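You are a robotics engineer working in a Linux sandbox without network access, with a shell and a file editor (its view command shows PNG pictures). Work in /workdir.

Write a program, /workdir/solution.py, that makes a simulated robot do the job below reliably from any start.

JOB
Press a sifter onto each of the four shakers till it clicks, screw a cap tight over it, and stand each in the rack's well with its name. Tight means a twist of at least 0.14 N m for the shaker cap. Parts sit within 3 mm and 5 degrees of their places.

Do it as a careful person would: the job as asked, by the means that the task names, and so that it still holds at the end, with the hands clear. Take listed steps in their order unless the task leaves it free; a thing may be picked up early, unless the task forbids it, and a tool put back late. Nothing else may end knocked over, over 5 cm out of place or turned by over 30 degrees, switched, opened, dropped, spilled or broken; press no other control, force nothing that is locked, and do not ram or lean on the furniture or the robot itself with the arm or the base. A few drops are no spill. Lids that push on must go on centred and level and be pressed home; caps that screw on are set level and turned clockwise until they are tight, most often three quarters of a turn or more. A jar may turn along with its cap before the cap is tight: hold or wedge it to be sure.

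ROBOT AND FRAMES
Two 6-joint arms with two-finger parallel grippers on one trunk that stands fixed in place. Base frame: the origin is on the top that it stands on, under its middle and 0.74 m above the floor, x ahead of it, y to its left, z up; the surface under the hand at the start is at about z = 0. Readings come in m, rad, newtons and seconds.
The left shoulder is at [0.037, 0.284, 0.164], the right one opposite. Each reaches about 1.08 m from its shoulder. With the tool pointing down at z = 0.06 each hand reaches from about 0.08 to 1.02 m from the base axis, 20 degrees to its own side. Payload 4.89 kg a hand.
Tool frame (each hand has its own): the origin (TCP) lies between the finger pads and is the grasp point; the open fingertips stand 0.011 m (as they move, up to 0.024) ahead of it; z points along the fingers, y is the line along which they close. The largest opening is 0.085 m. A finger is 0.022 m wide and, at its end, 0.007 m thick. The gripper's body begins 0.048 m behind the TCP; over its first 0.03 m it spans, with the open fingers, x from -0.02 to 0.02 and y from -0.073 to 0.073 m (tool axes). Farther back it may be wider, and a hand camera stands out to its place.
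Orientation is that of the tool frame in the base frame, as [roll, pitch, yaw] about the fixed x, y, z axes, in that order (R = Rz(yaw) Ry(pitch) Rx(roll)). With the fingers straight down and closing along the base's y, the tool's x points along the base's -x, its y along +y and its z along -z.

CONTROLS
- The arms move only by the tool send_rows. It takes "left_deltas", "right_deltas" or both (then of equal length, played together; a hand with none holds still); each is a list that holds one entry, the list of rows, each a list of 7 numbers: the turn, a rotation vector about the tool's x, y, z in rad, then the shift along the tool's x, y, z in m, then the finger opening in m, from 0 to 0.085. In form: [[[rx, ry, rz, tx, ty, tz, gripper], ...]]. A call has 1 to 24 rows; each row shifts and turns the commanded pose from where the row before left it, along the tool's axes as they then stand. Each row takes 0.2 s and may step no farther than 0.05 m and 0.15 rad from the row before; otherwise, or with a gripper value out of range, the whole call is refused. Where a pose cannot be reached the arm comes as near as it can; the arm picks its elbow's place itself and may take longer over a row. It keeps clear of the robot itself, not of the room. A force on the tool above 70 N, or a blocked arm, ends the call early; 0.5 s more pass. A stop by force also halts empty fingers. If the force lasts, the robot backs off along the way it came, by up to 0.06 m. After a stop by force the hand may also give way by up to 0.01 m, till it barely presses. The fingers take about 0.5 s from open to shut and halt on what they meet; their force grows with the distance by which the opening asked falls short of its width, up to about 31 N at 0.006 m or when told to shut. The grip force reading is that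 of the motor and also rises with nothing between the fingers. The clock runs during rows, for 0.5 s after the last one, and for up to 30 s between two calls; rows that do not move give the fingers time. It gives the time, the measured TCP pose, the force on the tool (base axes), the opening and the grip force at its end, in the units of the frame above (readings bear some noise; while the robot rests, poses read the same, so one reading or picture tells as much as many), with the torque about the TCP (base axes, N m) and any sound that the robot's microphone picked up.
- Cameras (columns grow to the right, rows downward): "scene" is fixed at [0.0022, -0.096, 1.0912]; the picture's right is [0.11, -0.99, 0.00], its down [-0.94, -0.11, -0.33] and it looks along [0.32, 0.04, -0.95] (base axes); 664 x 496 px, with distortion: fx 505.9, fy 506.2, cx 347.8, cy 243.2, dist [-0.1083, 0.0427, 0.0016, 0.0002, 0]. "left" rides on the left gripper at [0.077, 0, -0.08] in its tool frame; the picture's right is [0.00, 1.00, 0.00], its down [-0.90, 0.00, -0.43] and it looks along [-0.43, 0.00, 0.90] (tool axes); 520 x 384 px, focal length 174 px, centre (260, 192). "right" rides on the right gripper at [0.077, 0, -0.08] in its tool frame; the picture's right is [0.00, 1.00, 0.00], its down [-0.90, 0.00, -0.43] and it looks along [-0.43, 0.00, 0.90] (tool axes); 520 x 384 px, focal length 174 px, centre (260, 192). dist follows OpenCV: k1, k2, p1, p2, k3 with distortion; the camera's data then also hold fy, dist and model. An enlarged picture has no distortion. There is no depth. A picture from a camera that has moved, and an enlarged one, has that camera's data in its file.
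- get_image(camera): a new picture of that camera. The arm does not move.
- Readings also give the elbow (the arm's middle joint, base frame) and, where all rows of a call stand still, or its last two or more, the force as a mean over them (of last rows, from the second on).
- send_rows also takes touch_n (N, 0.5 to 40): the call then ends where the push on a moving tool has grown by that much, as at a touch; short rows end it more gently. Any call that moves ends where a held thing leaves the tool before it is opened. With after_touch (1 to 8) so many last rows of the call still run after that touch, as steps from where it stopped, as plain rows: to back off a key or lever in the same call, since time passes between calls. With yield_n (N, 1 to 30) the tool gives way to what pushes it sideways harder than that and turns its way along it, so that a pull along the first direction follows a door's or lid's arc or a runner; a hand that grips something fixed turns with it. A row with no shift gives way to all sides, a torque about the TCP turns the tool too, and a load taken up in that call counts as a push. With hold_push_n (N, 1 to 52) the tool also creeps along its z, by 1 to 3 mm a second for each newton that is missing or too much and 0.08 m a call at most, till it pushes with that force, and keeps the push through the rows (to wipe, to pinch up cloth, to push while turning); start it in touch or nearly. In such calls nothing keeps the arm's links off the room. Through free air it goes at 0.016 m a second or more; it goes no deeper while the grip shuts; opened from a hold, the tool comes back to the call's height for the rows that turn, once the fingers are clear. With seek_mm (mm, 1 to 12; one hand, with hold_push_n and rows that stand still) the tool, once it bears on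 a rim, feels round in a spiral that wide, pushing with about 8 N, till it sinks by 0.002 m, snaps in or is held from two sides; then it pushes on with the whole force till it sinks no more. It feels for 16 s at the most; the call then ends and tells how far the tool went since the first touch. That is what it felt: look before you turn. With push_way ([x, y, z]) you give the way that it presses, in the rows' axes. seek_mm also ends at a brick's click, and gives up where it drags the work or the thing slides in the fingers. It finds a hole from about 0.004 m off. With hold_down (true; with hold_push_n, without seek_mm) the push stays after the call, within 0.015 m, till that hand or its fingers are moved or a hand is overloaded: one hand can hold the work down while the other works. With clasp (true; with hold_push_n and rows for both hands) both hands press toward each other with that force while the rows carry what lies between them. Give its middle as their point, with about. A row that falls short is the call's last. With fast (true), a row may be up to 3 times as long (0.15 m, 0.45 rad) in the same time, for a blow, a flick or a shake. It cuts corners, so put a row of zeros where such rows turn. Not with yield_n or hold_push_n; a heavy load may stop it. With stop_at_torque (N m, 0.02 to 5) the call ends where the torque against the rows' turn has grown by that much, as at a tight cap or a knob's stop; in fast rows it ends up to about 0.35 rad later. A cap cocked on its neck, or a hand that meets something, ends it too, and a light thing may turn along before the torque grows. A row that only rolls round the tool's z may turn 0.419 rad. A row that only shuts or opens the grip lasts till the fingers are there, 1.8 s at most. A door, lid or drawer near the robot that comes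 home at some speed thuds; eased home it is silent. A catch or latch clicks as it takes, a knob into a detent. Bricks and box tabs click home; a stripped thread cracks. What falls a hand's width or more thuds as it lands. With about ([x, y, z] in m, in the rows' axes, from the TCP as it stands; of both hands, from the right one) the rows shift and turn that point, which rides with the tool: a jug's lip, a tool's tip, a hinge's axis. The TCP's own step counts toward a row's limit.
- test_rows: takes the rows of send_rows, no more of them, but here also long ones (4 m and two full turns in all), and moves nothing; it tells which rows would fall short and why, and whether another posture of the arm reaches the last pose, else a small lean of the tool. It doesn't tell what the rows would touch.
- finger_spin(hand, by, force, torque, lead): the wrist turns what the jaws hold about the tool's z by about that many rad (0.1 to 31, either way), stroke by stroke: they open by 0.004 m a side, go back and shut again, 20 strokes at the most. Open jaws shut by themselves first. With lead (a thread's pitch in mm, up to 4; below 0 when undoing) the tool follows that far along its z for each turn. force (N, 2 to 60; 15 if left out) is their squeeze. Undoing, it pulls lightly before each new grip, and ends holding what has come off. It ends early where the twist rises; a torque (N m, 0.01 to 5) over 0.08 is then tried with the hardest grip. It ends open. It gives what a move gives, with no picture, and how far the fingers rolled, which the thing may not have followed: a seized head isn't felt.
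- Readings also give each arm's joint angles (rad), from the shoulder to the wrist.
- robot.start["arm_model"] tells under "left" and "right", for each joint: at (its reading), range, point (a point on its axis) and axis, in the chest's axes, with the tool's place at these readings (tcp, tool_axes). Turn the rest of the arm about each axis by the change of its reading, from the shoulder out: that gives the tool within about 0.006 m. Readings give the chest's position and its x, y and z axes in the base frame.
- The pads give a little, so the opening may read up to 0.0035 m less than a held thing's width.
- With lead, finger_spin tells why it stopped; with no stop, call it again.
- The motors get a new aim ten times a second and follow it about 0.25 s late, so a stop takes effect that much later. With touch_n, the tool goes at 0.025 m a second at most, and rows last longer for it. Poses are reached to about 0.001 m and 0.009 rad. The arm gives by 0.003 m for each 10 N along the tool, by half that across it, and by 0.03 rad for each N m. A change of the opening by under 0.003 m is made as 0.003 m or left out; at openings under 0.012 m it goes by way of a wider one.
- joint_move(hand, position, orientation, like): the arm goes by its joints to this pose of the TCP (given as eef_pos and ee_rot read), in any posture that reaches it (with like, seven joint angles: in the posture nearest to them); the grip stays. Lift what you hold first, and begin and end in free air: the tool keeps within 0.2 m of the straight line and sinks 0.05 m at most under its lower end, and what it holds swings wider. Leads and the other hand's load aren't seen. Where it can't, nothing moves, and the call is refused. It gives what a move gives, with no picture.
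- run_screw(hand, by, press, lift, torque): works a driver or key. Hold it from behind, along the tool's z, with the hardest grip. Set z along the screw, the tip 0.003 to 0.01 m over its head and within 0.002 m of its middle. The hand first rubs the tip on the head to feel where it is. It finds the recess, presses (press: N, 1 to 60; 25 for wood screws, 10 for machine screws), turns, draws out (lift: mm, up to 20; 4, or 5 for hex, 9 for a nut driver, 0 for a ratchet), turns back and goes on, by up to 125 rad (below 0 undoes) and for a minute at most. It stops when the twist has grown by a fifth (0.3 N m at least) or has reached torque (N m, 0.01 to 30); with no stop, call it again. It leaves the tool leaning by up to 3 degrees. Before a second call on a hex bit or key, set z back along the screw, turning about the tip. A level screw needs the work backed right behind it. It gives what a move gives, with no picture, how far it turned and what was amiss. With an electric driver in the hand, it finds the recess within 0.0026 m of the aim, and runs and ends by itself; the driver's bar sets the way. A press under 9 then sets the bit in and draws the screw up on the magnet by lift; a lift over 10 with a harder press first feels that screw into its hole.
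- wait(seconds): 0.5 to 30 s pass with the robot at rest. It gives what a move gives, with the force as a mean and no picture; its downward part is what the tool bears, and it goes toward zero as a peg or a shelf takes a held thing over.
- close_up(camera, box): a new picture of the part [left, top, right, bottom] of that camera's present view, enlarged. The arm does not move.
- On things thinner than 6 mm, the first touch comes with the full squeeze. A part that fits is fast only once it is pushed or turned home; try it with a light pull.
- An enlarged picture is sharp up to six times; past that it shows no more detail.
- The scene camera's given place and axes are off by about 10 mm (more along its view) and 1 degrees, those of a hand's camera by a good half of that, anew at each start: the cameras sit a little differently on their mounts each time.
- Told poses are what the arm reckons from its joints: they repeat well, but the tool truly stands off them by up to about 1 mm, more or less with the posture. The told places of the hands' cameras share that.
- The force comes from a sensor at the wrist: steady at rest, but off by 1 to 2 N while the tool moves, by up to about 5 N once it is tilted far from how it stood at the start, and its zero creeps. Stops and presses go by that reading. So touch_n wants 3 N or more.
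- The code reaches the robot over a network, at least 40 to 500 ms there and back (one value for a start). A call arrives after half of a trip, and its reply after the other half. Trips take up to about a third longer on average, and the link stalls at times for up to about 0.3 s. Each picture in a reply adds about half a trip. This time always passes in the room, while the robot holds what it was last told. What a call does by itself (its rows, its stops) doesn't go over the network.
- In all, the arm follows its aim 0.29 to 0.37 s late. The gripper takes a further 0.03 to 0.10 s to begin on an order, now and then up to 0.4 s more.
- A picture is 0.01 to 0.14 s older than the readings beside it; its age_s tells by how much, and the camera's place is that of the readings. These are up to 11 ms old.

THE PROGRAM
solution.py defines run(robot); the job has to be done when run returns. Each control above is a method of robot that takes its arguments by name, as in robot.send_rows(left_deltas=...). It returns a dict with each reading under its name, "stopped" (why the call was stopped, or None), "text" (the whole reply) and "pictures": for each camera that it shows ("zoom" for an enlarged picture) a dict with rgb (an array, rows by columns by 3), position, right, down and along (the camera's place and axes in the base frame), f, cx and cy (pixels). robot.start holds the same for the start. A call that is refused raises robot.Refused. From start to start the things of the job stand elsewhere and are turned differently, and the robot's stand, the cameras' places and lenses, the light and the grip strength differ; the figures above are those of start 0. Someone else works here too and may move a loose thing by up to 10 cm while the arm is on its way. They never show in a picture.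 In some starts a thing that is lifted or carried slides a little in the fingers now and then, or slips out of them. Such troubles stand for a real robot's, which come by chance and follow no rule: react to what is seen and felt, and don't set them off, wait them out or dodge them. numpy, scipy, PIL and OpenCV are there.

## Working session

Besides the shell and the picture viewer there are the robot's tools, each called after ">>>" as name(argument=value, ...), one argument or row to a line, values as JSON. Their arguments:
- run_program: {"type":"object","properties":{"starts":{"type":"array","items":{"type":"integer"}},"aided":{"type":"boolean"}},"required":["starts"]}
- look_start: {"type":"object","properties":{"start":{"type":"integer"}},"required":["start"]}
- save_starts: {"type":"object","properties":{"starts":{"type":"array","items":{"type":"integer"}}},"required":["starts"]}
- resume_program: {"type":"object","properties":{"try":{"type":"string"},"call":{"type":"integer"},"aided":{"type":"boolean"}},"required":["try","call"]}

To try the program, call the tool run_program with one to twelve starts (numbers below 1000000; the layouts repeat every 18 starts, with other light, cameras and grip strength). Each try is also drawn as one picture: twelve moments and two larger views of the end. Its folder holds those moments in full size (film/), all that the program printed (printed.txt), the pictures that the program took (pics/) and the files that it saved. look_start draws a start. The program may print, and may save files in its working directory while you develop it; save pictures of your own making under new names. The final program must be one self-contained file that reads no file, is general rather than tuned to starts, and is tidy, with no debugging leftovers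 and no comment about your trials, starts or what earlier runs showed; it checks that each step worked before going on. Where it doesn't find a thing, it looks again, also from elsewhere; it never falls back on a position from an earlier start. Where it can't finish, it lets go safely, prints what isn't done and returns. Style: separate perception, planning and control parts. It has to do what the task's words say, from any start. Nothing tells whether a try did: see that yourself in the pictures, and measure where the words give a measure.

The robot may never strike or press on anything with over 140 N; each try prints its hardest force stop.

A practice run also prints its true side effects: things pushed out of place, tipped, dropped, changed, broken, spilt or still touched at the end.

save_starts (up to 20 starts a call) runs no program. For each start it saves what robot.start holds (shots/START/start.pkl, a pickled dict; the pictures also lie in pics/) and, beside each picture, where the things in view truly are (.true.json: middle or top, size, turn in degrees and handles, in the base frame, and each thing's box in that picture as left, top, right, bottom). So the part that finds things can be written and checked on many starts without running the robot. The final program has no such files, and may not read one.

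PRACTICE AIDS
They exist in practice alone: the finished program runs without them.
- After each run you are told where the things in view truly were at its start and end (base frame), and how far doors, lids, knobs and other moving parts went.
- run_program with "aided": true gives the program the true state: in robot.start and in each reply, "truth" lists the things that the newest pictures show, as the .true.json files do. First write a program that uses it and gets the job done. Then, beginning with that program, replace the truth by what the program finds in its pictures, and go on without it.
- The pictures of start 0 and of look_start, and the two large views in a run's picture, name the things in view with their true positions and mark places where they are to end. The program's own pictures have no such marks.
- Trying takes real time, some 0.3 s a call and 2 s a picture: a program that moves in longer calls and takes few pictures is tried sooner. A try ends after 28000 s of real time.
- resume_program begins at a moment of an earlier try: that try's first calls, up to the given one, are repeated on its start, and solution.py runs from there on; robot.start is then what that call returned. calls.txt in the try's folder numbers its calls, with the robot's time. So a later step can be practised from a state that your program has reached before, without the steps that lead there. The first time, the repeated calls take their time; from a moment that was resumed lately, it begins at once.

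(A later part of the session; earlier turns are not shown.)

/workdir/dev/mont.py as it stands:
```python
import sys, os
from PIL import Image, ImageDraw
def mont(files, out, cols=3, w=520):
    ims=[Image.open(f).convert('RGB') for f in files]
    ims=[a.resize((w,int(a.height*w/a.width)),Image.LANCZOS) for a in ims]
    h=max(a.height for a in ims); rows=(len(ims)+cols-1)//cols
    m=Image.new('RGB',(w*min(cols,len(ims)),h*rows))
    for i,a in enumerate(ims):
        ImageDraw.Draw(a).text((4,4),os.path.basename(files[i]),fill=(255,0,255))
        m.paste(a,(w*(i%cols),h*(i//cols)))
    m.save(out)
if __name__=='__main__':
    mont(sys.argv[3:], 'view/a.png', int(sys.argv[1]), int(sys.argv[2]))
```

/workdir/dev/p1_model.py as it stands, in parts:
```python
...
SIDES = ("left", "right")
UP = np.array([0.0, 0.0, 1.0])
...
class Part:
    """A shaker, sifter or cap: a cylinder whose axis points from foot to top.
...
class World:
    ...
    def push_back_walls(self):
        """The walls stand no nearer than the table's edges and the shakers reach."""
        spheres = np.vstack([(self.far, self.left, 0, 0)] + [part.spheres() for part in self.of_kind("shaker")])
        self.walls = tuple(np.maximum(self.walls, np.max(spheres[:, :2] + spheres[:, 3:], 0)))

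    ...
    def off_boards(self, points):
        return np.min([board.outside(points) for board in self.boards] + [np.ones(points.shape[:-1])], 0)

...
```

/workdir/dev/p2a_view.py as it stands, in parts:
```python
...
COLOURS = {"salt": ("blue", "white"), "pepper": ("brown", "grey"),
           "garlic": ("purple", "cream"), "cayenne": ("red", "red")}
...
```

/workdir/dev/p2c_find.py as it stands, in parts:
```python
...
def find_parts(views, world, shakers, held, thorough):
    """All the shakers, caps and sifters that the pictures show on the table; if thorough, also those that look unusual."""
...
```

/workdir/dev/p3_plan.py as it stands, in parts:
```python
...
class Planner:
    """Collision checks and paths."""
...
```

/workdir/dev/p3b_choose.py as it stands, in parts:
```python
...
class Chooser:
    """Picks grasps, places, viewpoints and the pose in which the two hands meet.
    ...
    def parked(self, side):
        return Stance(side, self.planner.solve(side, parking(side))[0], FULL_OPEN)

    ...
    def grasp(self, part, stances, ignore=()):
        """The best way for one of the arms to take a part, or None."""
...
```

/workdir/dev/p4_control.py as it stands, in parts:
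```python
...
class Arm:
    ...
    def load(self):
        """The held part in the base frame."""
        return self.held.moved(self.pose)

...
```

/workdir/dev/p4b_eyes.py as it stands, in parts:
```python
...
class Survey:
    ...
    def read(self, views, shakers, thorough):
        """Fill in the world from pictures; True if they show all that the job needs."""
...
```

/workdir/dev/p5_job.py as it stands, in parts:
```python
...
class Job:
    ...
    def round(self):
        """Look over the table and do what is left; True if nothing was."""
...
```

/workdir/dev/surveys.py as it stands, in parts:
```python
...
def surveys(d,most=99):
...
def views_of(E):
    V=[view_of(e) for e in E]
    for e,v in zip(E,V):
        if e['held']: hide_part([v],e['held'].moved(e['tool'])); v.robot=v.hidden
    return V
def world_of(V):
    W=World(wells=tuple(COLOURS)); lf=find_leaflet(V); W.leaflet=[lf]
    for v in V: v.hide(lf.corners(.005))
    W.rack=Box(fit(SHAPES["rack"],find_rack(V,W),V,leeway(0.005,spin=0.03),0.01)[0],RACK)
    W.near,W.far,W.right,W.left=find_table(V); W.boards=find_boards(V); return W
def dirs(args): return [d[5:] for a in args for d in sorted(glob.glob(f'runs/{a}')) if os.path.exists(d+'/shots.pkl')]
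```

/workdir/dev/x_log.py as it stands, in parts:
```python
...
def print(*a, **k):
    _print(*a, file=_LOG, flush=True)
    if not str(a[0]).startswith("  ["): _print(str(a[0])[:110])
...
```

```bash
cd /workdir && cat dev/p3b_choose.py
```

```text
# Ways to hold an upright part: the fingertips' height above its foot, how far they reach past its axis, and a cost.
HOLDS = {"sifter": [(0.002, 0.004, 0)], "cap": [(0.004, 0.009, 0), (0.007, 0.004, 0.5)],
         "shaker": [(0.033, 0.009, 0), (0.040, 0.004, 0.5)], "capped": [(0.0665, 0.009, 0)]}
LYING_LEANS = (0.7, 0.87, 1.05, 1.2, 1.57, 1.9, 2.2, 2.45, 2.65)
DETOUR = 5.0
STROKE = 0.036
LEVEL = 0.07
YAWS = np.arange(24) * math.pi / 12
WIND = 2.85
WORK_SPOT = np.array([0.22, 0.0, 0.0])


def station(side, x, y, z, pitch=0.0, yaw=0.0):
    """A pose for the left hand, or its mirror image for the right one."""
    sign = 1 if side == "left" else -1
    return frame(turn(UP * sign * yaw) @ turn([0, pitch, 0]) @ pointing_down(0), (x, sign * y, z))


def parking(side):
    return station(side, 0.45, 0.38, 0.35)


def lying_grasps(shaker):
    """Tool poses that grip a lying shaker, with their costs; those that can't stand it up afterwards cost more."""
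    tip, poses, costs = fingertip(2 * shaker.radius), [], []
    first, second = across(shaker.axis)
    hand = hand_spheres(2 * shaker.radius + RELEASE)
    for side, roll, lean, back, depth in itertools.product((1, -1), (0, -0.2, 0.2, -0.4, 0.4), LYING_LEANS,
                                                           (0, 0.015, 0.028), (0.012, 0.006)):
        axes = turn(shaker.axis * roll) @ tool_axes(-math.cos(lean) * shaker.axis - math.sin(lean) * second, side * first)
        poses.append(frame(axes, shaker.centre - back * shaker.axis - axes[:, 2] * (tip - depth)))
        over_foot = (apply(poses[-1], hand[:, :3]) - shaker.foot) @ shaker.axis - hand[:, 3]
        stands = lean < 1.3 and np.min(over_foot - 0.008 * (hand[:, 3] > 0.01)) > 0
        costs.append((1 if stands else DETOUR + 1) + abs(lean - 0.8) + 3 * abs(roll) + 30 * back - 60 * depth)
    return np.array(poses), np.array(costs)


def grasp_poses(part):
    """Tool poses that grip a part across its axis, and what each costs in risk and in further steps."""
    if not part.lying:
        return top_grasps(part)
    if part.kind == "shaker":
        return lying_grasps(part)
    return map(np.concatenate, zip(top_grasps(part), top_grasps(part.reversed())))


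def top_grasps(part):
    tip, poses, costs = fingertip(2 * part.radius), [], []
    first, second = across(part.axis)
    holds = HOLDS["capped" if "cap" in part.fitted else part.kind]
    for yaw, lean, (height, depth, extra) in itertools.product(YAWS, np.arange(-4, 5) * 0.24, holds):
        closing = math.cos(yaw) * first + math.sin(yaw) * second
        axes = tool_axes(turn(closing * lean) @ -part.axis, closing)
        low_side = -np.sign(round(axes[:, 0] @ part.axis, 6))
        corner = np.array([0.011 * low_side, 0, tip])
        aim = np.array([0.006 * low_side * (depth < 0.008), 0, tip - depth])
        poses.append(frame(axes, part.foot + part.axis * (height + axes @ (aim - corner) @ part.axis) - axes @ aim))
        costs.append(1.5 * abs(lean) + extra + (2 if lean and holds is not HOLDS["shaker"] else 0))
    return np.array(poses), np.array(costs)


def rolling_presses(shaker, way):
    """Tool poses, with their costs, whose shut fingertips touch the top of a lying shaker, to roll it along a way."""
    corners = np.array(list(itertools.product((-0.011, 0.011), (-0.007, 0.007), [fingertip(0)])))
    poses, costs = [], []
    for back, lean, toward, yaw in itertools.product((0.008, 0.03, -0.01), np.arange(0.3, 1.4, 0.2), YAWS[::3], YAWS[::3]):
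        top = shaker.centre - back * shaker.axis + UP * shaker.radius
        axes = turn(UP * math.atan2(way[1], way[0])) @ turn(heading(toward) * lean) @ pointing_down(yaw)
        depths = corners @ axes.T @ (0.2 * way - UP)
        poses.append(frame(axes, top - axes @ corners[depths > depths.max() - 0.0005].mean(0)))
        costs.append(lean + abs(math.sin(2 * yaw)) + abs(math.sin(2 * toward)) + 40 * abs(back - 0.008))
    return np.array(poses), np.array(costs)


def standing_poses(held, foot, yaws=YAWS):
    """Tool poses that hold a part upright with its foot at a point."""
    level = aligning(held.axis, UP)
    return np.array([frame(turn(UP * yaw) @ level, foot - turn(UP * yaw) @ level @ held.foot) for yaw in yaws])


def posing(pose, held, goal):
    """The tool pose nearest to a given one that brings the held part to where the goal is."""
    rotation = aligning(pose[:3, :3] @ held.axis, goal.axis) @ pose[:3, :3]
    return frame(rotation, goal.centre - rotation @ held.centre)


def lying_poses(held, ground):
    """Tool poses that hold a part on its side over a point of the ground, with the fingers closing level."""
    flat = unit(held.axis * [1, 0, 1])
    down = np.cross(flat, [0, 1, 0]) * np.sign(np.cross(flat, [0, 1, 0])[2])
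    level = aligning(down, -UP)
    centre = ground + UP * held.radius
    return np.array([frame(turn(UP * yaw) @ level, centre - turn(UP * yaw) @ level @ held.centre) for yaw in YAWS])


def sparing_fingers(poses, held, ground):
    """The poses, raised a little where the fingertips would meet the ground before a sifter or cap does."""
    hand = hand_spheres(2 * held.radius)
    lowest = np.min(carried(poses, hand)[0, :, 2] - hand[:, 3])
    rise = 0.0 if held.kind == "shaker" else np.clip(ground + 0.001 - lowest, 0, 0.015)
    return np.array([shifted(pose, UP * rise) for pose in poses])


def hangs_well(held, lean=LEVEL):
    """Whether a held part is upright under the hand, in the middle of the pads and neither too deep nor too shallow."""
    under = held.foot[2] - fingertip(2 * held.radius)
    return (angle_between(held.axis, -UP) < lean and abs(held.centre[0]) < 0.005 + 0.003 * (held.kind == "shaker")
            and -0.002 < under < held.height - 0.004 + sum(RISE[kind] for kind in held.fitted))


class Search:
    """Where a mouth may truly lie, round the place where it was seen; each touch on its rim narrows that down."""

    def __init__(self, seen):
        line = np.linspace(-0.0036, 0.0036, 37)
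        self.places = seen + np.stack(np.meshgrid(line, line, [0]), -1)[:, :, 0]
        self.odds = np.exp(-np.sum((self.places - seen) ** 2, -1) / (2 * 0.0011 ** 2))

    def best(self):
        return self.places.reshape(-1, 3)[ndimage.gaussian_filter(self.odds, 2).argmax()]

    def missed(self, place, hint):
        """The part met the rim at a place. The hint points toward the mouth, the longer the surer."""
        offsets = (self.places - place)[..., :2]
        distances = np.linalg.norm(offsets, axis=-1) + 1e-6
        self.odds *= np.interp(distances, (0.0003, 0.0008), (0.1, 1)) * np.exp(offsets @ hint[:2] / distances)


@dataclass
class Approach:
    """A pose among the things, and the one above the skyline from which the tool goes straight to it."""

    side: str
    pose: np.ndarray
    entry: np.ndarray
    gap: float
    cost: float


class Chooser:
    """Picks grasps, places, viewpoints and the pose in which the two hands meet.

    failed: tool poses at which a step went wrong; they cost more from then on.
    """

    def __init__(self, planner):
        self.planner, self.world, self.failed = planner, planner.world, []

    @contextlib.contextmanager
    def trying(self, pose):
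        try:
            yield
        except Exception:
            self.failed.append(pose)
            raise

    def parked(self, side):
        return Stance(side, self.planner.solve(side, parking(side))[0], FULL_OPEN)

    def idle(self, side):
        """The other arm, parked."""
        return self.parked(SIDES[side == "left"])

    def ranked(self, arm, poses, costs, ignore, also=()):
        """The poses that have room, with their costs, the cheapest first; also lists further stances to check."""
        joints, other = self.planner.solve(arm.side, poses), self.idle(arm.side)
        room = np.min([self.planner.room(stance, joints, other, ignore) for stance in (arm, *also)], 0)
        travel = np.abs(np.nan_to_num(joints) - arm.joints) @ [0.1, 0.1, 0.1, 0.05, 0.05, 0.04]
        costs = costs + travel + 0.3 * np.maximum(np.abs(np.nan_to_num(joints[:, 5])) - 2.6, 0)
        for pose in self.failed:
            near = np.linalg.norm(poses[:, :3, 3] - pose[:3, 3], axis=1) < 0.03
            alike = np.einsum("nij,ij->n", poses[:, :3, :3], pose[:3, :3]) > 2.7
            costs = costs + near * (1.0 + alike)
        return [(poses[index], costs[index]) for index in np.argsort(costs) if room[index] >= 0]

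    def in_view(self, side, pose, point):
        """Whether the hand camera sees a point past both arms and the pole."""
        sight = np.linspace(apply(pose, CAMERA), point, 12)[None]
        links = self.planner.kinematics[side].forward(self.planner.solve(side, pose))[1][:, :6]
        its_links = self.planner.kinematics[self.idle(side).side].forward(self.idle(side).joints)[1]
        ends = np.concatenate([links, its_links, POLE[None]], 1)
        radii = np.concatenate([Kinematics.LINK_RADII[:6], Kinematics.LINK_RADII, POLE_RADII])
        return (segment_distance(sight, ends) - radii).min() > 0.022

    def viewpoint(self, arm, point, distance, yaws=YAWS, leans=(0, 0.4, 0.8)):
        """A pose above the skyline from which the camera looks at a point, or None."""
        turns = [(turn(heading(toward) * lean) @ pointing_down(yaw), lean) for lean in leans
                 for toward in (YAWS[::3] if lean else [0]) for yaw in yaws]
        poses = np.array([frame(axes, point - axes @ [0.045, 0, distance]) for axes, _ in turns])
        for pose, _ in self.ranked(arm, poses, np.array([lean for _, lean in turns]), ()):
            free = self.planner.room(arm, self.planner.solve(arm.side, pose), floor=SKYLINE)[0] > 0
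            if free and self.in_view(arm.side, pose, point):
                return pose
        return None

    def hover(self, arm, foot, winding):
        """A pose that holds a part upright over a point, with what lies below in view, or None."""
        poses = standing_poses(arm.held, foot)
        wound = np.nan_to_num(self.planner.solve(arm.side, poses)[:, 5]) * self.planner.kinematics[arm.side].mirror[1]
        return next((pose for pose, _ in self.ranked(arm, poses, winding * wound, ())
                     if self.in_view(arm.side, pose, foot * [1, 1, 0.3])), None)

    def grasp(self, part, stances, ignore=()):
        """The best way for one of the arms to take a part, or None."""
        poses, costs = grasp_poses(part)
        options, ignore = [], [part, *ignore]
        for stance, (slack, extra) in itertools.product(stances, ((0.022, 0), (0.011, 0.4))):
            arm = stance.but(gap=2 * part.radius + slack, held=None)
            far = 0.8 * np.linalg.norm(part.centre[:2] - self.planner.kinematics[arm.side].base[:2])
            options += [(arm, pose, cost) for pose, cost in
                        self.ranked(arm, poses, costs + extra + far, ignore, [arm.but(gap=2 * part.radius)])]
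        for arm, pose, cost in sorted(options, key=lambda option: option[2])[:120]:
            other, held = self.idle(arm.side), part.moved(np.linalg.inv(pose))
            entry = self.planner.way_out(arm, pose, other, ignore)
            if (entry is not None and self.in_view(arm.side, entry, part.centre)
                    and self.planner.way_out(arm.but(gap=2 * part.radius, held=held), pose, other, ignore) is not None):
                return Approach(arm.side, pose, entry, arm.gap, cost)
        return None

    def rolling(self, shaker, stances):
        """The way along which a lying shaker soonest rolls to where it can be grasped and how to press on it, or None."""
        ways = [side * across(shaker.axis)[0] for side in (1, -1)]
        for strokes in range(1, 7):
            for way in ways:
                rolled = shaker.moved(frame(position=way * strokes * STROKE / 2))
                if not self.planner.fits(rolled, [shaker]):
                    ways = [other for other in ways if other is not way]
                elif self.grasp(rolled, stances, [shaker]) and (plan := self.pressing(shaker, way, stances)):
                    return way, plan
        return None

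    def pressing(self, shaker, way, stances):
        """How one of the arms can press on a lying shaker and roll it one stroke along a way, or None."""
        arms = [stance.but(gap=0.0, held=None) for stance in stances]
        options = [(arm, *option) for arm in arms for option in self.ranked(arm, *rolling_presses(shaker, way), [shaker])]
        for arm, pose, cost in sorted(options, key=lambda option: option[2])[:60]:
            checks = dict(other=self.idle(arm.side), ignore=[shaker])
            entry, end = self.planner.way_out(arm, shifted(pose, UP * 0.008), **checks), shifted(pose, (way - 0.2 * UP) * STROKE)
            if (entry is not None and self.in_view(arm.side, entry, shaker.centre)
                    and min(self.planner.line_room(arm, end, other, **checks) for other in (pose, entry)) >= 0):
                return Approach(arm.side, pose, entry, 0.0, cost)
        return None

    def delivery(self, arm, poses, ignore=(), costs=0.0, least=0.02):
        """The best of some poses at which to let go of the held part, or None."""
        opened, other = arm.but(gap=2 * arm.held.radius + RELEASE, held=None), self.idle(arm.side)
        for pose, cost in self.ranked(arm, poses, costs, ignore, [opened])[:12]:
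            entry = self.planner.way_out(arm, pose, other, ignore, least)
            if entry is not None and self.planner.way_out(opened, pose, other, ignore) is not None:
                return Approach(arm.side, pose, entry, opened.gap, cost)
        return None

    def can_work_at(self, foot, sides=SIDES, ignore=()):
        """Whether the hands can spin, pointing down, over a shaker that stands level at a point."""
        if abs(self.world.off_boards(foot)) < RADIUS["shaker"] + 0.013:
            return False
        poses = np.array([frame(pointing_down(yaw), foot + UP * height) for yaw in YAWS[::2] for height in (0.088, 0.2)])
        for side in sides:
            joints = self.planner.solve(side, poses)
            joints = joints[~np.isnan(joints[:, 0])]
            arm = self.parked(side).but(gap=0.06)
            if len(joints) < len(poses) - 2 or self.planner.room(arm, joints, self.idle(side), ignore).min() < 0.002:
                return False
        return True

    def free_spots(self, space):
        """Level places, well apart, with space round them; those near the work spot and with more space first."""
        world = self.world
        spots = np.array([(x, y, 0.0) for x in np.arange(0.12, 0.52, 0.015) for y in np.arange(-0.45, 0.45, 0.015)])
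        gaps = [world.rack.outside(spots) + 0.01] + [box.distance(spots) - 0.02 for box in world.leaflet]
        for part in world.parts:
            ends = np.array([[[part.foot, part.top + 1e-4]]]) * [1, 1, 0]
            gaps.append(segment_distance(spots[None], ends)[0, :, 0] - part.radius)
        gaps = np.min(gaps, 0)
        spots[:, 2] = world.ground(spots)
        costs = np.linalg.norm((spots - WORK_SPOT)[:, :2], axis=1) - 4 * np.minimum(gaps, space + 0.025) + 5 * spots[:, 2]
        for pose in self.failed:
            costs += 0.1 * (np.linalg.norm((spots - pose[:3, 3])[:, :2], axis=1) < 0.06)
        good = (gaps > space) & (np.abs(world.off_boards(spots)) > space - 0.015) & world.on_table(spots, 0.08)
        spots = spots[good][np.argsort(costs[good])]
        while len(spots):
            yield spots[0]
            spots = spots[np.linalg.norm(spots - spots[0], axis=1) > 0.025]

    def placings(self, arm, posed, spaces, sides):
        """Ways to set the held part down, in one of some poses, where the given hands can work on it."""
        for space in spaces:
            spots = (spot for spot in self.free_spots(space) if self.can_work_at(spot, sides))
            for spot in itertools.islice(spots, 20):
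                if plan := self.delivery(arm, sparing_fingers(posed(arm.held, spot), arm.held, spot[2])):
                    yield plan

    def put_down(self, arm):
        """Where to stand the held part, or None. One that can't be stood up is laid down so that the next grasp can."""
        options = []
        if arm.held.axis[2] < -0.3:
            options += [self.placings(arm, standing_poses, (0.05, 0.04), sides)
                        for sides in ([SIDES] * (arm.held.kind == "shaker") + [[arm.side]])]
        if abs(arm.held.axis[0]) > 0.5:
            options += [filter(functools.partial(self.stands_next, arm), self.placings(arm, lying_poses, (0.07,), SIDES)),
                        self.placings(arm, lying_poses, (0.07, 0.055), [arm.side])]
        return next(itertools.chain(*options), None)

    def stands_next(self, arm, plan):
        grasp = self.grasp(arm.held.moved(plan.pose), [self.parked(side) for side in SIDES])
        return grasp is not None and grasp.cost < DETOUR

    def side_grips(self, shaker):
        """Level tool poses, camera up, that grip a shaker near its foot."""
        first, second = across(shaker.axis)
        alongs = [math.cos(yaw) * first + math.sin(yaw) * second for yaw in YAWS]
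        return np.array([frame(tool_axes(along, np.cross(along, shaker.axis)),
                               shaker.foot + 0.022 * shaker.axis - 0.004 * along) for along in alongs])

    def meeting(self, worker, holder):
        """The worker's pose in the air at which the holder can grip the shaker, and the holder's pose, or None."""
        planner, holder = self.planner, holder.but(gap=2 * worker.held.radius + RELEASE)
        for height, x, y in itertools.product((0.16, 0.2), (0.32, 0.28, 0.36, 0.24), (0, 0.06, -0.06)):
            poses = standing_poses(worker.held, np.array([x, y, height]))
            joints = planner.solve(worker.side, poses)
            reached = ~np.isnan(joints[:, 0])
            if reached.sum() < len(poses) - 1 or planner.room(worker, joints[reached], floor=SKYLINE).min() < 0:
                continue
            wound = joints[:, 5] * planner.kinematics[worker.side].mirror[1]
            pose = poses[np.nanargmin(np.abs(wound + WIND - 0.3))]
            grips = self.side_grips(worker.held.moved(pose))
            lines = np.array([[shifted(grip, -back * grip[:3, 2]) for back in (0, 0.04, 0.08)] for grip in grips])
            its_joints = planner.solve(holder.side, lines)
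            room = np.min([planner.room(holder, its_joints, worker.but(joints=spun, gap=0.06, held=None), floor=SKYLINE)
                           for spun in joints[reached][::2]], 0).reshape(-1, 3).min(1)
            bend = np.sin(np.nan_to_num(its_joints[::3, 4]))
            if room.max() > 0:
                return pose, grips[np.argmax(np.where(room > 0, np.minimum(room, 0.006) + 0.01 * bend, -1))]
        return None

    def handover(self, giver, taker):
        """Level poses in the air at which the two hands face each other and grip a disc crosswise, or None."""
        planner, part = self.planner, giver.held.reversed()
        opened, taker = (arm.but(gap=2 * part.radius + RELEASE, held=None) for arm in (giver, taker))
        reach = part.foot + part.axis * (HOLDS[part.kind][0][0] + fingertip(2 * part.radius))
        grips = [frame(tool_axes(-part.axis, side * unit(np.cross(part.axis, [0, 1, 0]))), reach) for side in (1, -1)]
        turns = [tool_axes(heading(yaw), turn(heading(yaw) * roll) @ UP) for yaw in YAWS for roll in YAWS[::3]]
        for height, x in itertools.product((0.32, 0.38), (0.3, 0.34, 0.26)):
            poses = np.array([frame(axes, (x, 0, height)) for axes in turns])
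            for (pose, _), grip in itertools.product(self.ranked(giver, poses, 0.0, ()), grips):
                joints = planner.solve(giver.side, pose)[0]
                line = np.array([pose @ grip @ frame(position=-back * UP) for back in (0, 0.03, 0.06, 0.09)])
                if min(planner.room(giver, joints, floor=SKYLINE).min(),
                       planner.room(taker, planner.solve(taker.side, line), opened.but(joints=joints), floor=SKYLINE).min()) > 0:
                    return pose, pose @ grip
        return None
```

```bash
cd /workdir && head -75 runs/029_start102/log.txt | cut -c1-200; python3 dev/mont.py 3 600 runs/029_start102/film/0[0-7]*.png runs/029_start102/film/11*.png
```

```text
  [0 t0] == round
  [50 t95] cal [-3.2, 0.8, 4.4] [0.31, 0.35, 0.13] misfit 0.3 13
  [50 t95] cal [-5.9, -2.2, -8.7] [0.23, 0.0, 0.08] misfit 0.3 13
  [50 t95] survey True  16 boards 2 table 0.72 0.63 cay(0.482,0.385) pep(0.242,0.089) gar(0.473,-0.246) sal(0.384,-0.486) cap(0.264,0.382) cap(0.548,0.246) cap(0.551,-0.357) cap(0.236,-0.258) sif(0.30
  [50 t95] == assemble salt shaker
  [52 t119] sees salt shaker s0.45 [384.1, -486.3, 40.0] shift 0.1 
  [55 t129] seize right salt shaker gap 0.044 gf 34.7 lean 0.01
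  [58 t135] held salt shaker s0.41 at [-0.5, -0.1, 14.9] moved [-0.4, -0.1, 0.1] lean [-0.0, -0.0] 
  [61 t147] touch True salt shaker foot [209.0, -0.8, 0.1] F [-0.6, 0.7, -0.9]
  [63 t150] == press_sifter salt
  [65 t153] sees sifter s0.71 [186.9, -87.7, 5.0] shift 0.2 
  [68 t164] seize right sifter gap 0.038 gf 34.7 lean 0.00
  [70 t166] held sifter s0.42 at [-0.1, 0.5, 19.1] moved [-0.0, 0.5, 0.0] lean [-0.2, 0.0] 
  [72 t169] sees salt shaker s0.44 [208.2, -0.4, 40.0] shift 1.8 
  [73 t169] held sifter s0.50 at [-0.2, 0.5, 19.1] moved [-0.1, 0.0, 0.0] lean [-0.4, 0.0] 
  [74 t173] bring [208.2, -0.4, 83.0] left [0.2, -0.2, 0.2] calls 1 tilt 0.1 W [[-0.1, 0.4, 0.8], [-0.05, -0.01, 0.03]]
  [75 t176] touch True sifter foot [208.4, -0.7, 73.3] F [-0.8, 0.4, 1.4]
  [80 t184] ! heard: snap
  [82 t186] press True F [-0.3, 2.1, 5.7] tcp 95.4
  [84 t190] == start_cap salt
  [86 t198] sees cap s0.62 [550.8, -357.6, 21.5] shift 0.5 
  [89 t209] seize right cap gap 0.044 gf 34.3 lean 0.00
  [91 t211] held cap s0.64 at [0.1, 0.2, 14.0] moved [-0.2, 0.2, -0.0] lean [-0.1, 0.0] 
  [94 t223] sees salt shaker s0.66 [208.7, -0.2, 40.0] shift 0.5 
  [95 t223] held cap s0.65 at [-0.6, -0.1, 14.0] moved [-0.7, -0.2, -0.0] lean [-0.1, 0.0] 
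  [100 t235] bring [208.7, -0.2, 85.0] left [-0.2, -0.4, 0.4] calls 5 tilt 0.2 W [[-0.4, 0.5, 0.9], [-0.07, -0.07, 0.01]]
  [101 t240] touch True cap foot [209.1, -0.3, 68.5] F [-0.2, 0.5, 1.2]
  [103 t250] screw 5.75 stop False wound 2.85 top [209.1, 0.2, 88.3] F [-0.8, -0.6, 6.4] Tz 0.05
  [109 t261] seize right cap gap 0.0444 gf 34.7 lean 0.00
  [111 t271] screw 5.71 stop False wound 2.85 top [209.5, 0.6, 85.5] F [-1.4, -1.0, 8.6] Tz 0.05
  [113 t273] sees salt shaker s0.05 None
  [113 t273] == tighten right
  [117 t288] held salt shaker s0.67 at [-0.3, -0.0, 48.9] moved [-0.7, -0.0, -0.1] lean [0.1, -0.0] 
  [127 t310] seize left salt shaker gap 0.0436 gf 34.7 lean 1.57
  [128 t312] screw 0.36 stop False wound -2.30 top [320.2, 0.1, 245.3] F [-1.2, 0.6, 1.3] Tz 0.03
  [129 t313] screw 0.36 stop False wound -1.94 top [320.2, 0.1, 245.2] F [-0.5, 0.8, 0.5] Tz 0.03
  [130 t315] screw 0.36 stop False wound -1.59 top [320.2, 0.3, 245.0] F [-0.8, 0.9, 0.6] Tz 0.21
  [131 t316] screw 0.05 stop False wound -1.54 top [320.3, 0.3, 245.0] F [-0.7, 0.7, 0.4] Tz 0.22
  [132 t317] screw 0.08 stop False wound -1.46 top [320.3, 0.3, 244.9] F [-0.2, 0.7, 0.6] Tz 0.27
The salt shaker's cap is tight: it took 0.20 N m or more.
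  [135 t325] == stand_in_well right
  [137 t327] rack [344.0, -11.3] []
  [138 t327] held salt shaker s0.68 at [-0.5, 0.6, 48.9] moved [-0.2, 0.7, -0.0] lean [0.4, 0.1] 
  [143 t339] bring [352.4, 84.9, 31.0] left [0.6, 0.1, -0.5] calls 5 tilt 0.2 W [[-0.7, 0.5, -1.4], [-0.07, -0.11, 0.03]]
  [145 t347] touch True salt shaker foot [353.0, 84.6, 7.6] F [-0.6, 0.7, -1.0]
  [147 t350] == assemble cayenne shaker
  [150 t362] sees cayenne shaker s0.47 [481.6, 382.8, 50.0] shift 2.1 
  [157 t378] seize left cayenne shaker gap 0.044 gf 34.9 lean 0.01
  [160 t383] held cayenne shaker s0.38 at [-0.0, -0.3, 13.9] moved [-0.2, -0.3, -0.0] lean [-0.9, -0.2] 
  [163 t395] touch True cayenne shaker foot [224.7, -14.8, 0.2] F [0.7, -1.3, -1.1]
  [165 t398] == press_sifter cayenne
  [167 t402] sees sifter s0.69 [147.0, 102.2, 5.0] shift 0.4 
  [171 t413] seize left sifter gap 0.038 gf 34.4 lean 0.00
  [173 t415] held sifter s0.42 at [-0.1, -0.3, 19.1] moved [-0.3, -0.3, -0.0] lean [0.1, -0.0] 
  [175 t418] sees cayenne shaker s0.52 [225.0, -14.7, 40.0] shift 0.3 
  [176 t418] held sifter s0.49 at [0.0, -0.3, 19.1] moved [0.2, -0.1, -0.0] lean [0.1, -0.0] 
  [178 t424] bring [225.0, -14.7, 83.0] left [0.0, -0.3, 0.0] calls 2 tilt 0.3 W [[0.0, -0.5, -0.8], [0.09, -0.02, 0.0]]
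  [179 t428] touch True sifter foot [225.2, -15.0, 73.1] F [0.2, -0.3, 0.6]
  [184 t435] ! heard: snap
  [186 t437] press True F [-0.2, -0.1, 5.4] tcp 95.7
  [188 t441] == start_cap cayenne
  [192 t458] sees cap s0.63 [263.5, 381.3, 21.5] shift 0.5 
  [199 t474] seize right cap gap 0.0444 gf 34.2 lean 0.00
  [201 t476] held cap s0.57 at [-0.1, 0.5, 13.1] moved [0.3, 0.5, 0.0] lean [0.3, 0.0] 
  [203 t482] sees cayenne shaker s0.66 [225.4, -15.1, 40.0] shift 0.5 
  [204 t482] held cap s0.64 at [-0.8, 0.0, 13.1] moved [-0.7, -0.5, -0.0] lean [0.5, -0.0] 
  [205 t487] bring [225.4, -15.1, 85.0] left [-0.1, -0.2, 0.1] calls 1 tilt 0.2 W [[-0.6, 0.9, 0.7], [-0.14, -0.09, 0.02]]
  [206 t491] touch True cap foot [225.4, -14.9, 68.7] F [-1.2, 0.9, 1.4]
  [208 t501] screw 5.61 stop False wound 2.85 top [225.7, -13.8, 88.6] F [0.1, 0.8, 8.3] Tz 0.05
  [214 t512] seize right cap gap 0.044 gf 34.3 lean 0.00
  [216 t522] screw 5.70 stop False wound 2.85 top [225.9, -13.9, 86.3] F [0.3, 0.5, 8.4] Tz 0.05
  [218 t524] sees cayenne shaker s0.05 None
  [218 t524] == tighten right
  [222 t540] held cayenne shaker s0.63 at [-0.6, -0.2, 48.3] moved [-0.6, -0.2, -0.0] lean [-0.0, -0.1] 
  [232 t562] seize left cayenne shaker gap 0.0436 gf 34.2 lean 1.57
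```

View /workdir/view/a.png

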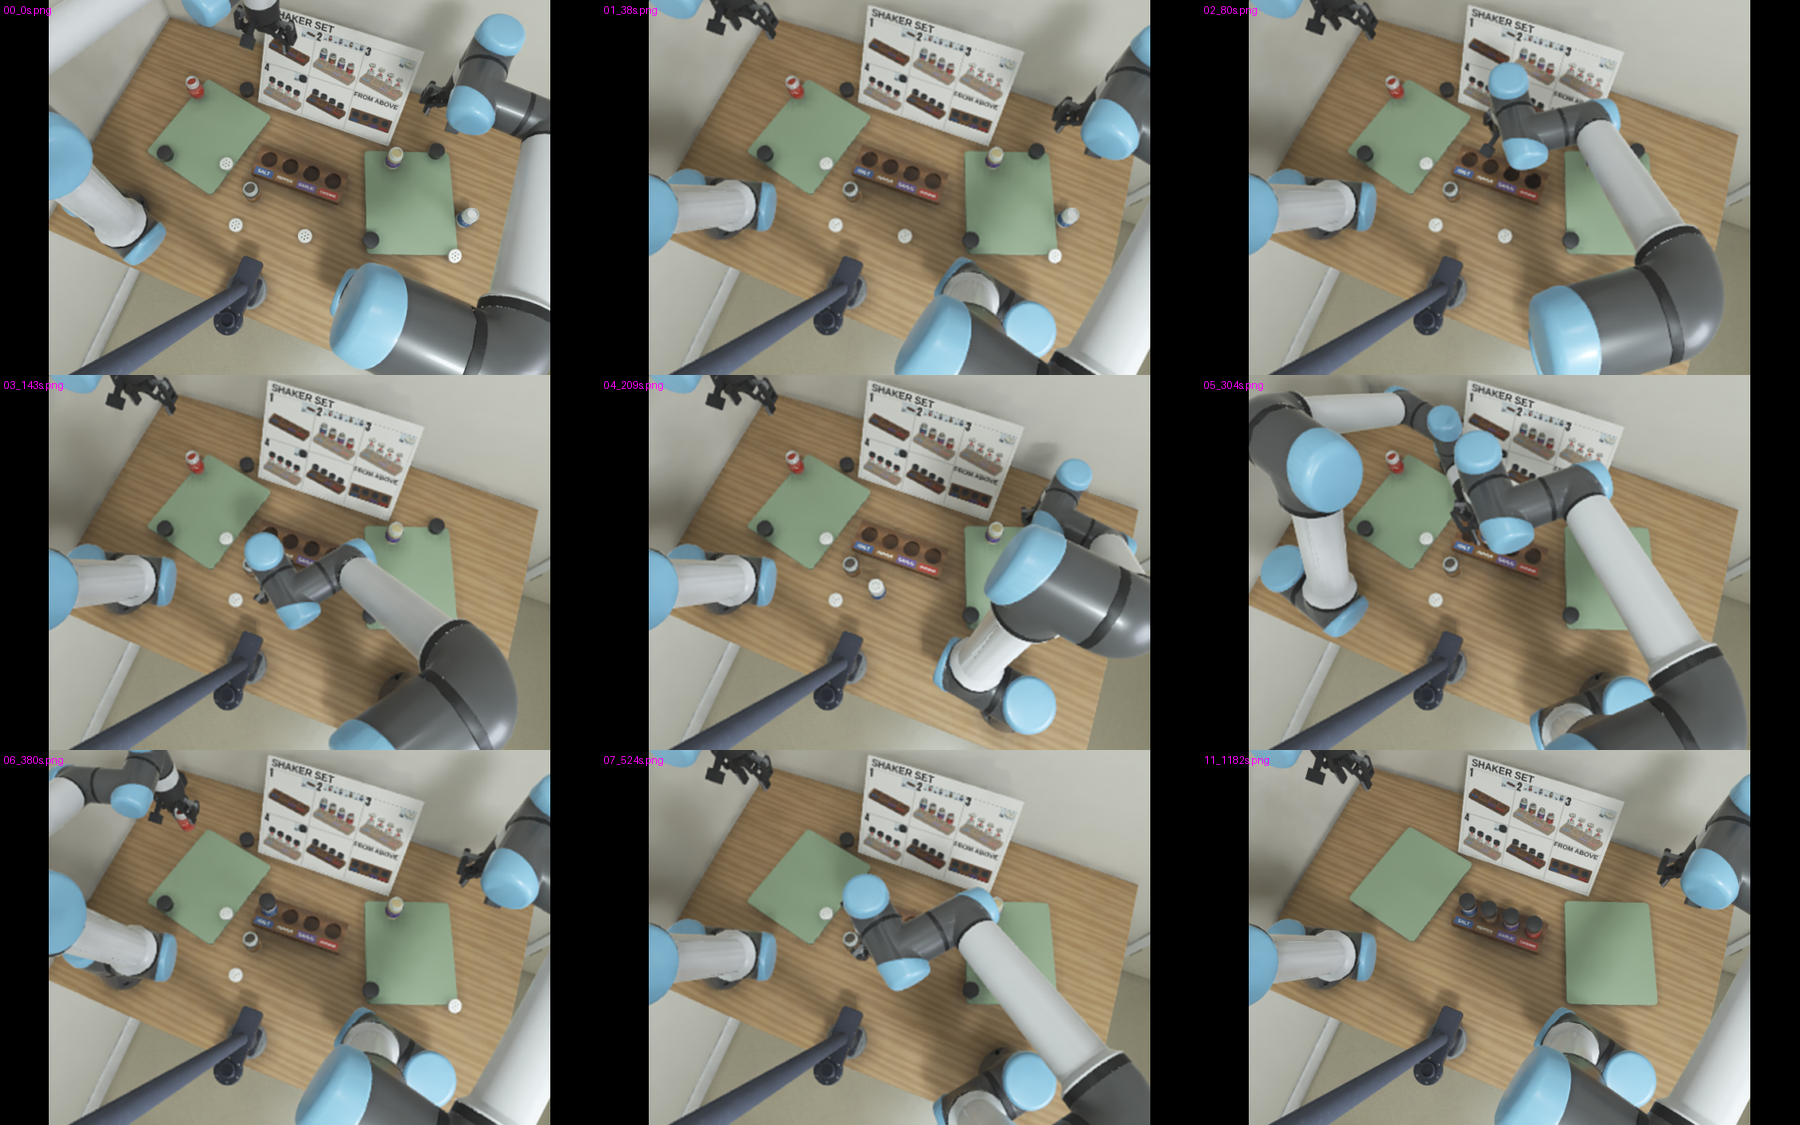

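```bash
cd /workdir && grep -n "sees cap\|sees sifter\|seize .* cap\|seize .* sifter" runs/029_start102/log.txt | sed -n 11,40p | cut -c1-160; n=$(grep "sees cap" runs/029_start102/log.txt | grep "\[54[0-9]\.[0-9], 24" | sed 's/ *\[\([0-9]*\) .*/\1/' | head -1); echo $n; awk -v n=$n '$1>=n-1 && $1<=n+8' runs/029_start102/moves.txt | cut -c1-260
```

```text
93:  [266 t640] sees sifter s0.68 [299.9, 199.1, 15.0] shift 0.4 
94:  [273 t658] seize left sifter gap 0.038 gf 35.0 lean 0.00
103:  [293 t693] sees cap s0.56 [548.7, 246.6, 11.5] shift 0.5 
104:  [298 t707] seize left cap gap 0.0444 gf 34.3 lean 0.00
111:  [314 t752] seize left cap gap 0.0444 gf 35.0 lean 0.01
130:  [353 t845] sees sifter s0.73 [278.3, -486.7, 12.0] shift 0.5 
131:  [357 t860] seize right sifter gap 0.0376 gf 34.8 lean 0.48
135:  [368 t884] sees sifter s0.72 [225.1, -15.0, 5.0] shift 0.1 
136:  [374 t899] seize right sifter gap 0.038 gf 34.7 lean 0.00
149:  [408 t955] sees cap s0.60 [235.3, -257.4, 21.5] shift 0.8 
150:  [414 t969] seize right cap gap 0.0444 gf 34.7 lean 0.24
154:  [425 t992] sees cap s0.61 [225.4, -14.8, 11.5] shift 0.4 
155:  [431 t1007] seize right cap gap 0.044 gf 34.4 lean 0.00
162:  [450 t1058] seize right cap gap 0.0444 gf 34.8 lean 0.00
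293
292 693.3 left 13 sum [0.0006, 0.0038, 0.4972, 0.1586, 0.3637, 0.0486] 0.052 {} -> [0.5482, 0.2469, 0.1287] [3.138, 0.002, 1.573] [-0.5, -1.0, -0.2] [0.18, -0.1, 0.01] 0.052
294 697.7 left 1 sum [0.0, 0.0, 0.0, 0.0, 0.0, 0.0] 0.067 {} -> [0.548, 0.2465, 0.1287] [3.138, 0.0, 1.573] [-0.3, -1.2, -0.1] [0.21, -0.08, 0.02] 0.0668
295 702.8 left 12 sum [0.0036, -0.0, 0.0022, 0.0001, 0.0005, 0.1003] 0.067 {'touch_n': 6.0} -> [0.5484, 0.2474, 0.0282] [3.138, 0.0, 1.573] [-0.8, -0.7, -0.1] [0.14, -0.13, -0.01] 0.0668
296 704.0 left 1 sum [0.0036, -0.0, 0.0022, -0.0008, 0.0003, -0.0002] 0.067 {} -> [0.5485, 0.2473, 0.0282] [-3.134, -0.005, 1.572] [-0.7, -1.2, -0.3] [0.19, -0.12, 0.0] 0.0668
297 705.2 left 1 sum [-0.0076, -0.005, 0.0012, -0.0007, 0.0002, -0.0002] 0.067 {} -> [0.5487, 0.2463, 0.0285] [3.138, 0.0, 1.564] [0.2, -0.7, -0.8] [0.13, 0.02, -0.01] 0.0668
298 707.2 left 1 sum [0.0, 0.0, 0.0, 0.0, 0.0, 0.0] 0.0 {} -> [0.5495, 0.2462, 0.0319] [-3.141, -0.002, 1.566] [0.9, -0.1, 6.0] [0.22, 0.13, -0.02] 0.0444
299 709.3 left 5 sum [0.0, -0.0, 0.0, 0.0002, -0.0001, -0.11] 0.0 {} -> [0.5488, 0.2458, 0.1397] [3.14, 0.0, 1.566] [0.2, -1.3, -1.4] [0.21, 0.01, -0.02] 0.0444
301 716.4 left 24 sum [0.0012, -0.0027, -1.8598, -0.0011, -0.1816, -0.0263] 0.0 {} -> [0.4045, 0.0701, 0.1651] [-3.133, 0.0, -2.857] [0.2, -1.4, -1.5] [0.24, 0.02, -0.01] 0.0444
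```

```bash
cd /workdir && sed -n '/^def fingertip/,/^class Kinematics/p' dev/p1_model.py | head -70; grep -n "Looking" -B4 runs/029_start99/log.txt | cut -c1-200 | head -30
```

```text
def fingertip(gap):
    """How far the fingertips stand ahead of the TCP at an opening."""
    return float(np.interp(gap, [0, 0.02, 0.04, 0.06, 0.075, 0.085],
                           [0.0245, 0.0242, 0.0223, 0.0186, 0.0145, 0.011]))


@dataclass(eq=False)
class Part:
    """A shaker, sifter or cap: a cylinder whose axis points from foot to top.

    fitted: what a shaker has got on it. flipped: a sifter or cap has its open side at the top.
    """

    kind: str
    centre: np.ndarray
    axis: np.ndarray
    name: str = ""
    fitted: tuple = ()
    flipped: bool = False

    @property
    def radius(self):
        return RADIUS["cap" if "cap" in self.fitted else self.kind]

    @property
    def height(self):
        return HEIGHT[self.kind]

    @property
    def foot(self):
        return self.centre - self.axis * self.height / 2

    @property
    def top(self):
        return self.foot + self.axis * (self.height + sum(RISE[kind] for kind in self.fitted))

    @property
    def tilt(self):
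        return math.acos(min(1.0, abs(self.axis[2])))

    @property
    def lying(self):
        return self.tilt > 0.7

    @property
    def label(self):
        return f"{self.name} {self.kind}".strip()

    @property
    def pose(self):
        return frame(np.column_stack([*across(self.axis), self.axis]), self.foot)

    def placed(self, pose):
        """The same part with its foot and axis as in the pose."""
        return replace(self, centre=apply(pose, UP * self.height / 2), axis=pose[:3, 2])

    def standing(self, foot):
        return self.placed(frame(position=foot))

    def reversed(self):
        """The same sifter or cap with its other face taken for the top."""
        return replace(self, axis=-self.axis, flipped=not self.flipped)

    def moved(self, pose):
        return replace(self, centre=apply(pose, self.centre), axis=pose[:3, :3] @ self.axis)

    def spheres(self):
        """Spheres that roughly fill the part: rings at its two ends and a core."""
        ball = min(0.007, self.height / 2)
        first, second = across(self.axis)
153-  [428 t849] ! heard: snap
154-  [430 t851] press True F [1.8, -1.0, 5.4] tcp 96.6
155-  [432 t854] == start_cap garlic
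156-  [436 t867] sees cap s0.55 [249.1, -263.8, 11.5] shift 0.3 
157:Looking again: the left arm did not arrive (stopped in row 12 (left hand): the force on the tool changed by as much as was asked; the commanded pose now lies on the row's line, as far along as the
```

```bash
cd /workdir && sed -n '/^def hand_spheres/,/^class /p' dev/p1_model.py | head -50; sed -n '/^class Box/,/^class Kin/p' dev/p1_model.py | head -130; awk '$1>=435 && $1<=446' runs/029_start99/moves.txt | cut -c1-240
```

```text
def hand_spheres(gap):
    """Spheres (x, y, z, radius) that cover the hand, in the tool frame."""
    tip, half = fingertip(gap), gap / 2
    knuckle = (0.052 + 0.14 * gap, -0.062 - 0.22 * gap)
    spheres = [(0, 0, -0.072, 0.026), (0, 0, -0.115, 0.040), (0, 0, -0.15, 0.040),
               (0.081, 0, -0.098, 0.021), (0.053, 0, -0.113, 0.012), (-0.040, 0, -0.100, 0.026)]
    for side in (-1, 1):
        spheres.append((0, side * 0.022, -0.082, 0.025))
        for x in (-0.0075, 0, 0.0075):
            spheres.append((x, side * (half + 0.0035), tip - 0.0035, 0.0036))
        for x in (-0.005, 0.005):
            spheres += [(x, side * (half + 0.007), tip - back, 0.007) for back in (0.013, 0.025, 0.037)]
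        wrist = np.array([half + 0.021, tip - 0.051])
        for share, x in itertools.product((0, 0.5, 1), (-0.006, 0.006)):
            y, z = wrist + share * (np.array(knuckle) - wrist)
            spheres.append((x, side * y, z, 0.013))
    return np.array(spheres)


class Kinematics:
class Box:
    """A block that stands on the xy plane of its pose."""

    pose: np.ndarray
    size: np.ndarray

    def overhang(self, points):
        local = (points - self.pose[:3, 3]) @ self.pose[:3, :3]
        return np.abs(local - UP * self.size[2] / 2) - self.size / 2

    def distance(self, points):
        over = self.overhang(points)
        return np.linalg.norm(np.maximum(over, 0), axis=-1) + np.minimum(over.max(-1), 0)

    def outside(self, points):
        """How far points lie outside the block's ground plan with its round corners; negative inside."""
        over = self.overhang(points)[..., :2] + CORNER
        return np.linalg.norm(np.maximum(over, 0), axis=-1) + np.minimum(over.max(-1), 0) - CORNER

    def corners(self, margin=0.0):
        signs = np.array(list(itertools.product((-1, 1), repeat=3)))
        return apply(self.pose, signs * (self.size / 2 + margin) + UP * self.size[2] / 2)


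def leaflet_box(foot, width=0.42):
    """The leaning leaflet and the room behind it, from the pose of the middle of its lower edge."""
    return Box(foot @ frame(turn([0, LEAFLET_LEAN, 0])) @ frame(position=(0.06, 0, 0)), np.array([0.12, width, 0.298]))


@dataclass
class World:
    """What is known of the table. walls: the x and y up to which there is no wall beyond its far and left edges."""

    parts: list = field(default_factory=list)
    boards: list = field(default_factory=list)
    leaflet: list = field(default_factory=lambda: [leaflet_box(frame(position=(x, 0, 0)), 0.76) for x in (0.45, 0.53)])
    rack: Box = None
    wells: tuple = ()
    near: float = -0.05
    far: float = 0.67
    left: float = 0.55
    right: float = -0.55
    walls: tuple = (far, left)

    def push_back_walls(self):
        """The walls stand no nearer than the table's edges and the shakers reach."""
        spheres = np.vstack([(self.far, self.left, 0, 0)] + [part.spheres() for part in self.of_kind("shaker")])
        self.walls = tuple(np.maximum(self.walls, np.max(spheres[:, :2] + spheres[:, 3:], 0)))

    def on_table(self, points, margin=0.0):
        x, y = points[..., 0], points[..., 1]
        return (x > self.near + margin) & (x < self.far - margin) & (y > self.right + margin) & (y < self.left - margin)

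    def off_boards(self, points):
        return np.min([board.outside(points) for board in self.boards] + [np.ones(points.shape[:-1])], 0)

    def ground(self, points):
        return BOARD * (self.off_boards(points) < 0)

    def props(self, shaker):
        """Whether the raised half of a slanting shaker bears on the rack or on a board."""
        line = shaker.centre + np.outer(np.linspace(0, 0.04, 9), shaker.axis * np.sign(shaker.axis[2]))
        return any(box.distance(line).min() < shaker.radius + 0.004 for box in [self.rack, *self.boards] if box)

    def shaker(self, name):
        return next((part for part in self.parts if part.name == name), None)

    def replace(self, old, new):
        self.parts = [part for part in self.parts if part is not old] + ([new] if new else [])

    def of_kind(self, kind):
        return [part for part in self.parts if part.kind == kind]

    def well(self, name):
        """The middle of the floor of the well with a name."""
        return apply(self.rack.pose, WELLS[self.wells.index(name)] * [1, 1, 0] + UP * WELL_FLOOR)

    def in_well(self, shaker):
        return "cap" in shaker.fitted and np.linalg.norm(shaker.foot - self.well(shaker.name)) < 0.008


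POLE = np.array([[[0, 0, 0.0], [0, 0, 0.035]], [[-0.09, 0, 0.092], [0.062, 0, 0.092]],
                 [[0, 0, 0.1], [-0.19, 0, 1.05]]])
POLE_RADII = np.array([0.052, 0.028, 0.02])


def hand_spheres(gap):
    """Spheres (x, y, z, radius) that cover the hand, in the tool frame."""
    tip, half = fingertip(gap), gap / 2
    knuckle = (0.052 + 0.14 * gap, -0.062 - 0.22 * gap)
    spheres = [(0, 0, -0.072, 0.026), (0, 0, -0.115, 0.040), (0, 0, -0.15, 0.040),
               (0.081, 0, -0.098, 0.021), (0.053, 0, -0.113, 0.012), (-0.040, 0, -0.100, 0.026)]
    for side in (-1, 1):
        spheres.append((0, side * 0.022, -0.082, 0.025))
        for x in (-0.0075, 0, 0.0075):
            spheres.append((x, side * (half + 0.0035), tip - 0.0035, 0.0036))
        for x in (-0.005, 0.005):
            spheres += [(x, side * (half + 0.007), tip - back, 0.007) for back in (0.013, 0.025, 0.037)]
        wrist = np.array([half + 0.021, tip - 0.051])
        for share, x in itertools.product((0, 0.5, 1), (-0.006, 0.006)):
            y, z = wrist + share * (np.array(knuckle) - wrist)
            spheres.append((x, side * y, z, 0.013))
    return np.array(spheres)


class Kinematics:
435 866.7 left 5 sum [-0.0003, -0.0005, 0.6424, -0.0728, 0.1305, 0.0551] 0.059 {} -> [0.2496, -0.2637, 0.135] [-3.138, 0.002, -0.787] [0.0, 0.1, 1.3] [-0.01, 0.01, 0.0] 0.0596
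437 870.5 left 1 sum [0.0, 0.0, 0.0, 0.0, 0.0, 0.0] 0.055999999999999994 {} -> [0.2496, -0.2635, 0.1347] [-3.138, 0.002, -0.785] [0.1, 0.2, 1.1] [-0.01, 0.02, -0.01] 0.0563
438 875.8 left 12 sum [-0.0036, 0.002, 0.0004, -0.0001, 0.0008, 0.1093] 0.055999999999999994 {'touch_n': 6.0} -> [0.2488, -0.2639, 0.0294] [3.135, 0.0, -0.785] [0.3, 0.7, 2.6] [-0.04, -0.02, 0.0] 0.0563
439 876.9 right 1 sum [0.0, 0.0, 0.0, 0.0, 0.0, 0.0] 0.06 {} -> [0.4489, -0.3799, 0.351] [3.141, 0.007, -3.141] [-0.4, -0.6, -1.0] [0.07, -0.06, 0.02] 0.0601
440 878.5 left 1 sum [0.0, 0.0, 0.0, 0.0, 0.0, 0.0] 0.06 {} -> [0.2487, -0.264, 0.0294] [3.137, 0.0, -0.786] [0.0, 0.1, 1.3] [-0.03, -0.02, -0.01] 0.0605
441 880.2 left 5 sum [-0.0, 0.0, -0.0, 0.0001, 0.0, -0.106] 0.06 {} -> [0.249, -0.2628, 0.1352] [3.137, 0.0, -0.786] [-0.1, -0.1, 1.1] [0.04, -0.02, -0.02] 0.0605
442 885.7 left 24 sum [0.0005, 0.0082, -3.285, 0.4954, -0.2708, -0.2028] 0.06 {} -> [0.4906, 0.2961, 0.3364] [-3.138, 0.002, 2.499] [0.0, -0.3, 1.0] [0.05, 0.0, 0.0] 0.0605
443 887.5 left 5 sum [-0.0005, 0.0009, -0.6426, 0.0698, 0.061, -0.0142] 0.06 {} -> [0.449, 0.3794, 0.3502] [-3.142, 0.005, -3.141] [0.0, -0.9, 1.3] [0.13, -0.03, -0.01] 0.0605
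446 889.8 left 7 sum [-0.0007, 0.305, 0.0019, 0.1218, 0.0208, 0.0656] 0.06 {} -> [0.3199, 0.4001, 0.3008] [-3.141, -0.298, -3.14] [0.5, 0.1, 0.9] [0.0, 0.06, 0.01] 0.0605
```

```bash
cd /workdir && cat > dev/t_grasp.py <<'E'
# first surveys -> worlds (cached), then the best grasp of each part
exec(open('dev/surveys.py').read())
exec(open('dev/p3b_choose.py').read())
def world(d):
    f=f'runs/{d}/world0.pkl'
    if os.path.exists(f): return pickle.load(open(f,'rb'))
    n,E,fitted=next(surveys(d)); V=views_of(E); W=world_of(V)
    W.parts=find_parts(V,W,[Part('shaker',np.zeros(3),UP,n) for n in COLOURS],[],False); W.push_back_walls()
    pickle.dump(W,open(f,'wb')); return W
def one(d):
    W=world(d); C=Chooser(Planner(KIN,W)); out={}
    t=time.process_time()
    for p in W.parts:
        if abs(W.off_boards(p.centre))<.06:
            g=C.grasp(p,[C.parked(s) for s in SIDES]); out[d,p.label,tuple(p.centre[:2].round(3))]=g and round(g.cost,2)
    return out,time.process_time()-t
res={};T=0
with Pool(2) as P:
    for r,t in P.imap(one,dirs(['028*','029_start9*'])): res.update(r); T+=t
print(len(res),'cpu',round(T),'none',[k for k,v in res.items() if v is None])
if os.path.exists('dev/grasps0.pkl'):
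    old=pickle.load(open('dev/grasps0.pkl','rb'))
    for k,v in res.items():
        if v is None or old[k] is None or abs(v-old[k])>.15: print(k,old[k],v)
else: pickle.dump(res,open('dev/grasps0.pkl','wb'))
E
time python3 dev/t_grasp.py 2>&1 | sed 's/np.float64//g' | cut -c1-900
```

```text
144 cpu 113 none [('028_start83', 'sifter', ((0.154), (0.321))), ('028_start86', 'sifter', ((0.178), (0.487)))]
real	3m26.643s
user	6m35.751s
sys	0m1.635s
```

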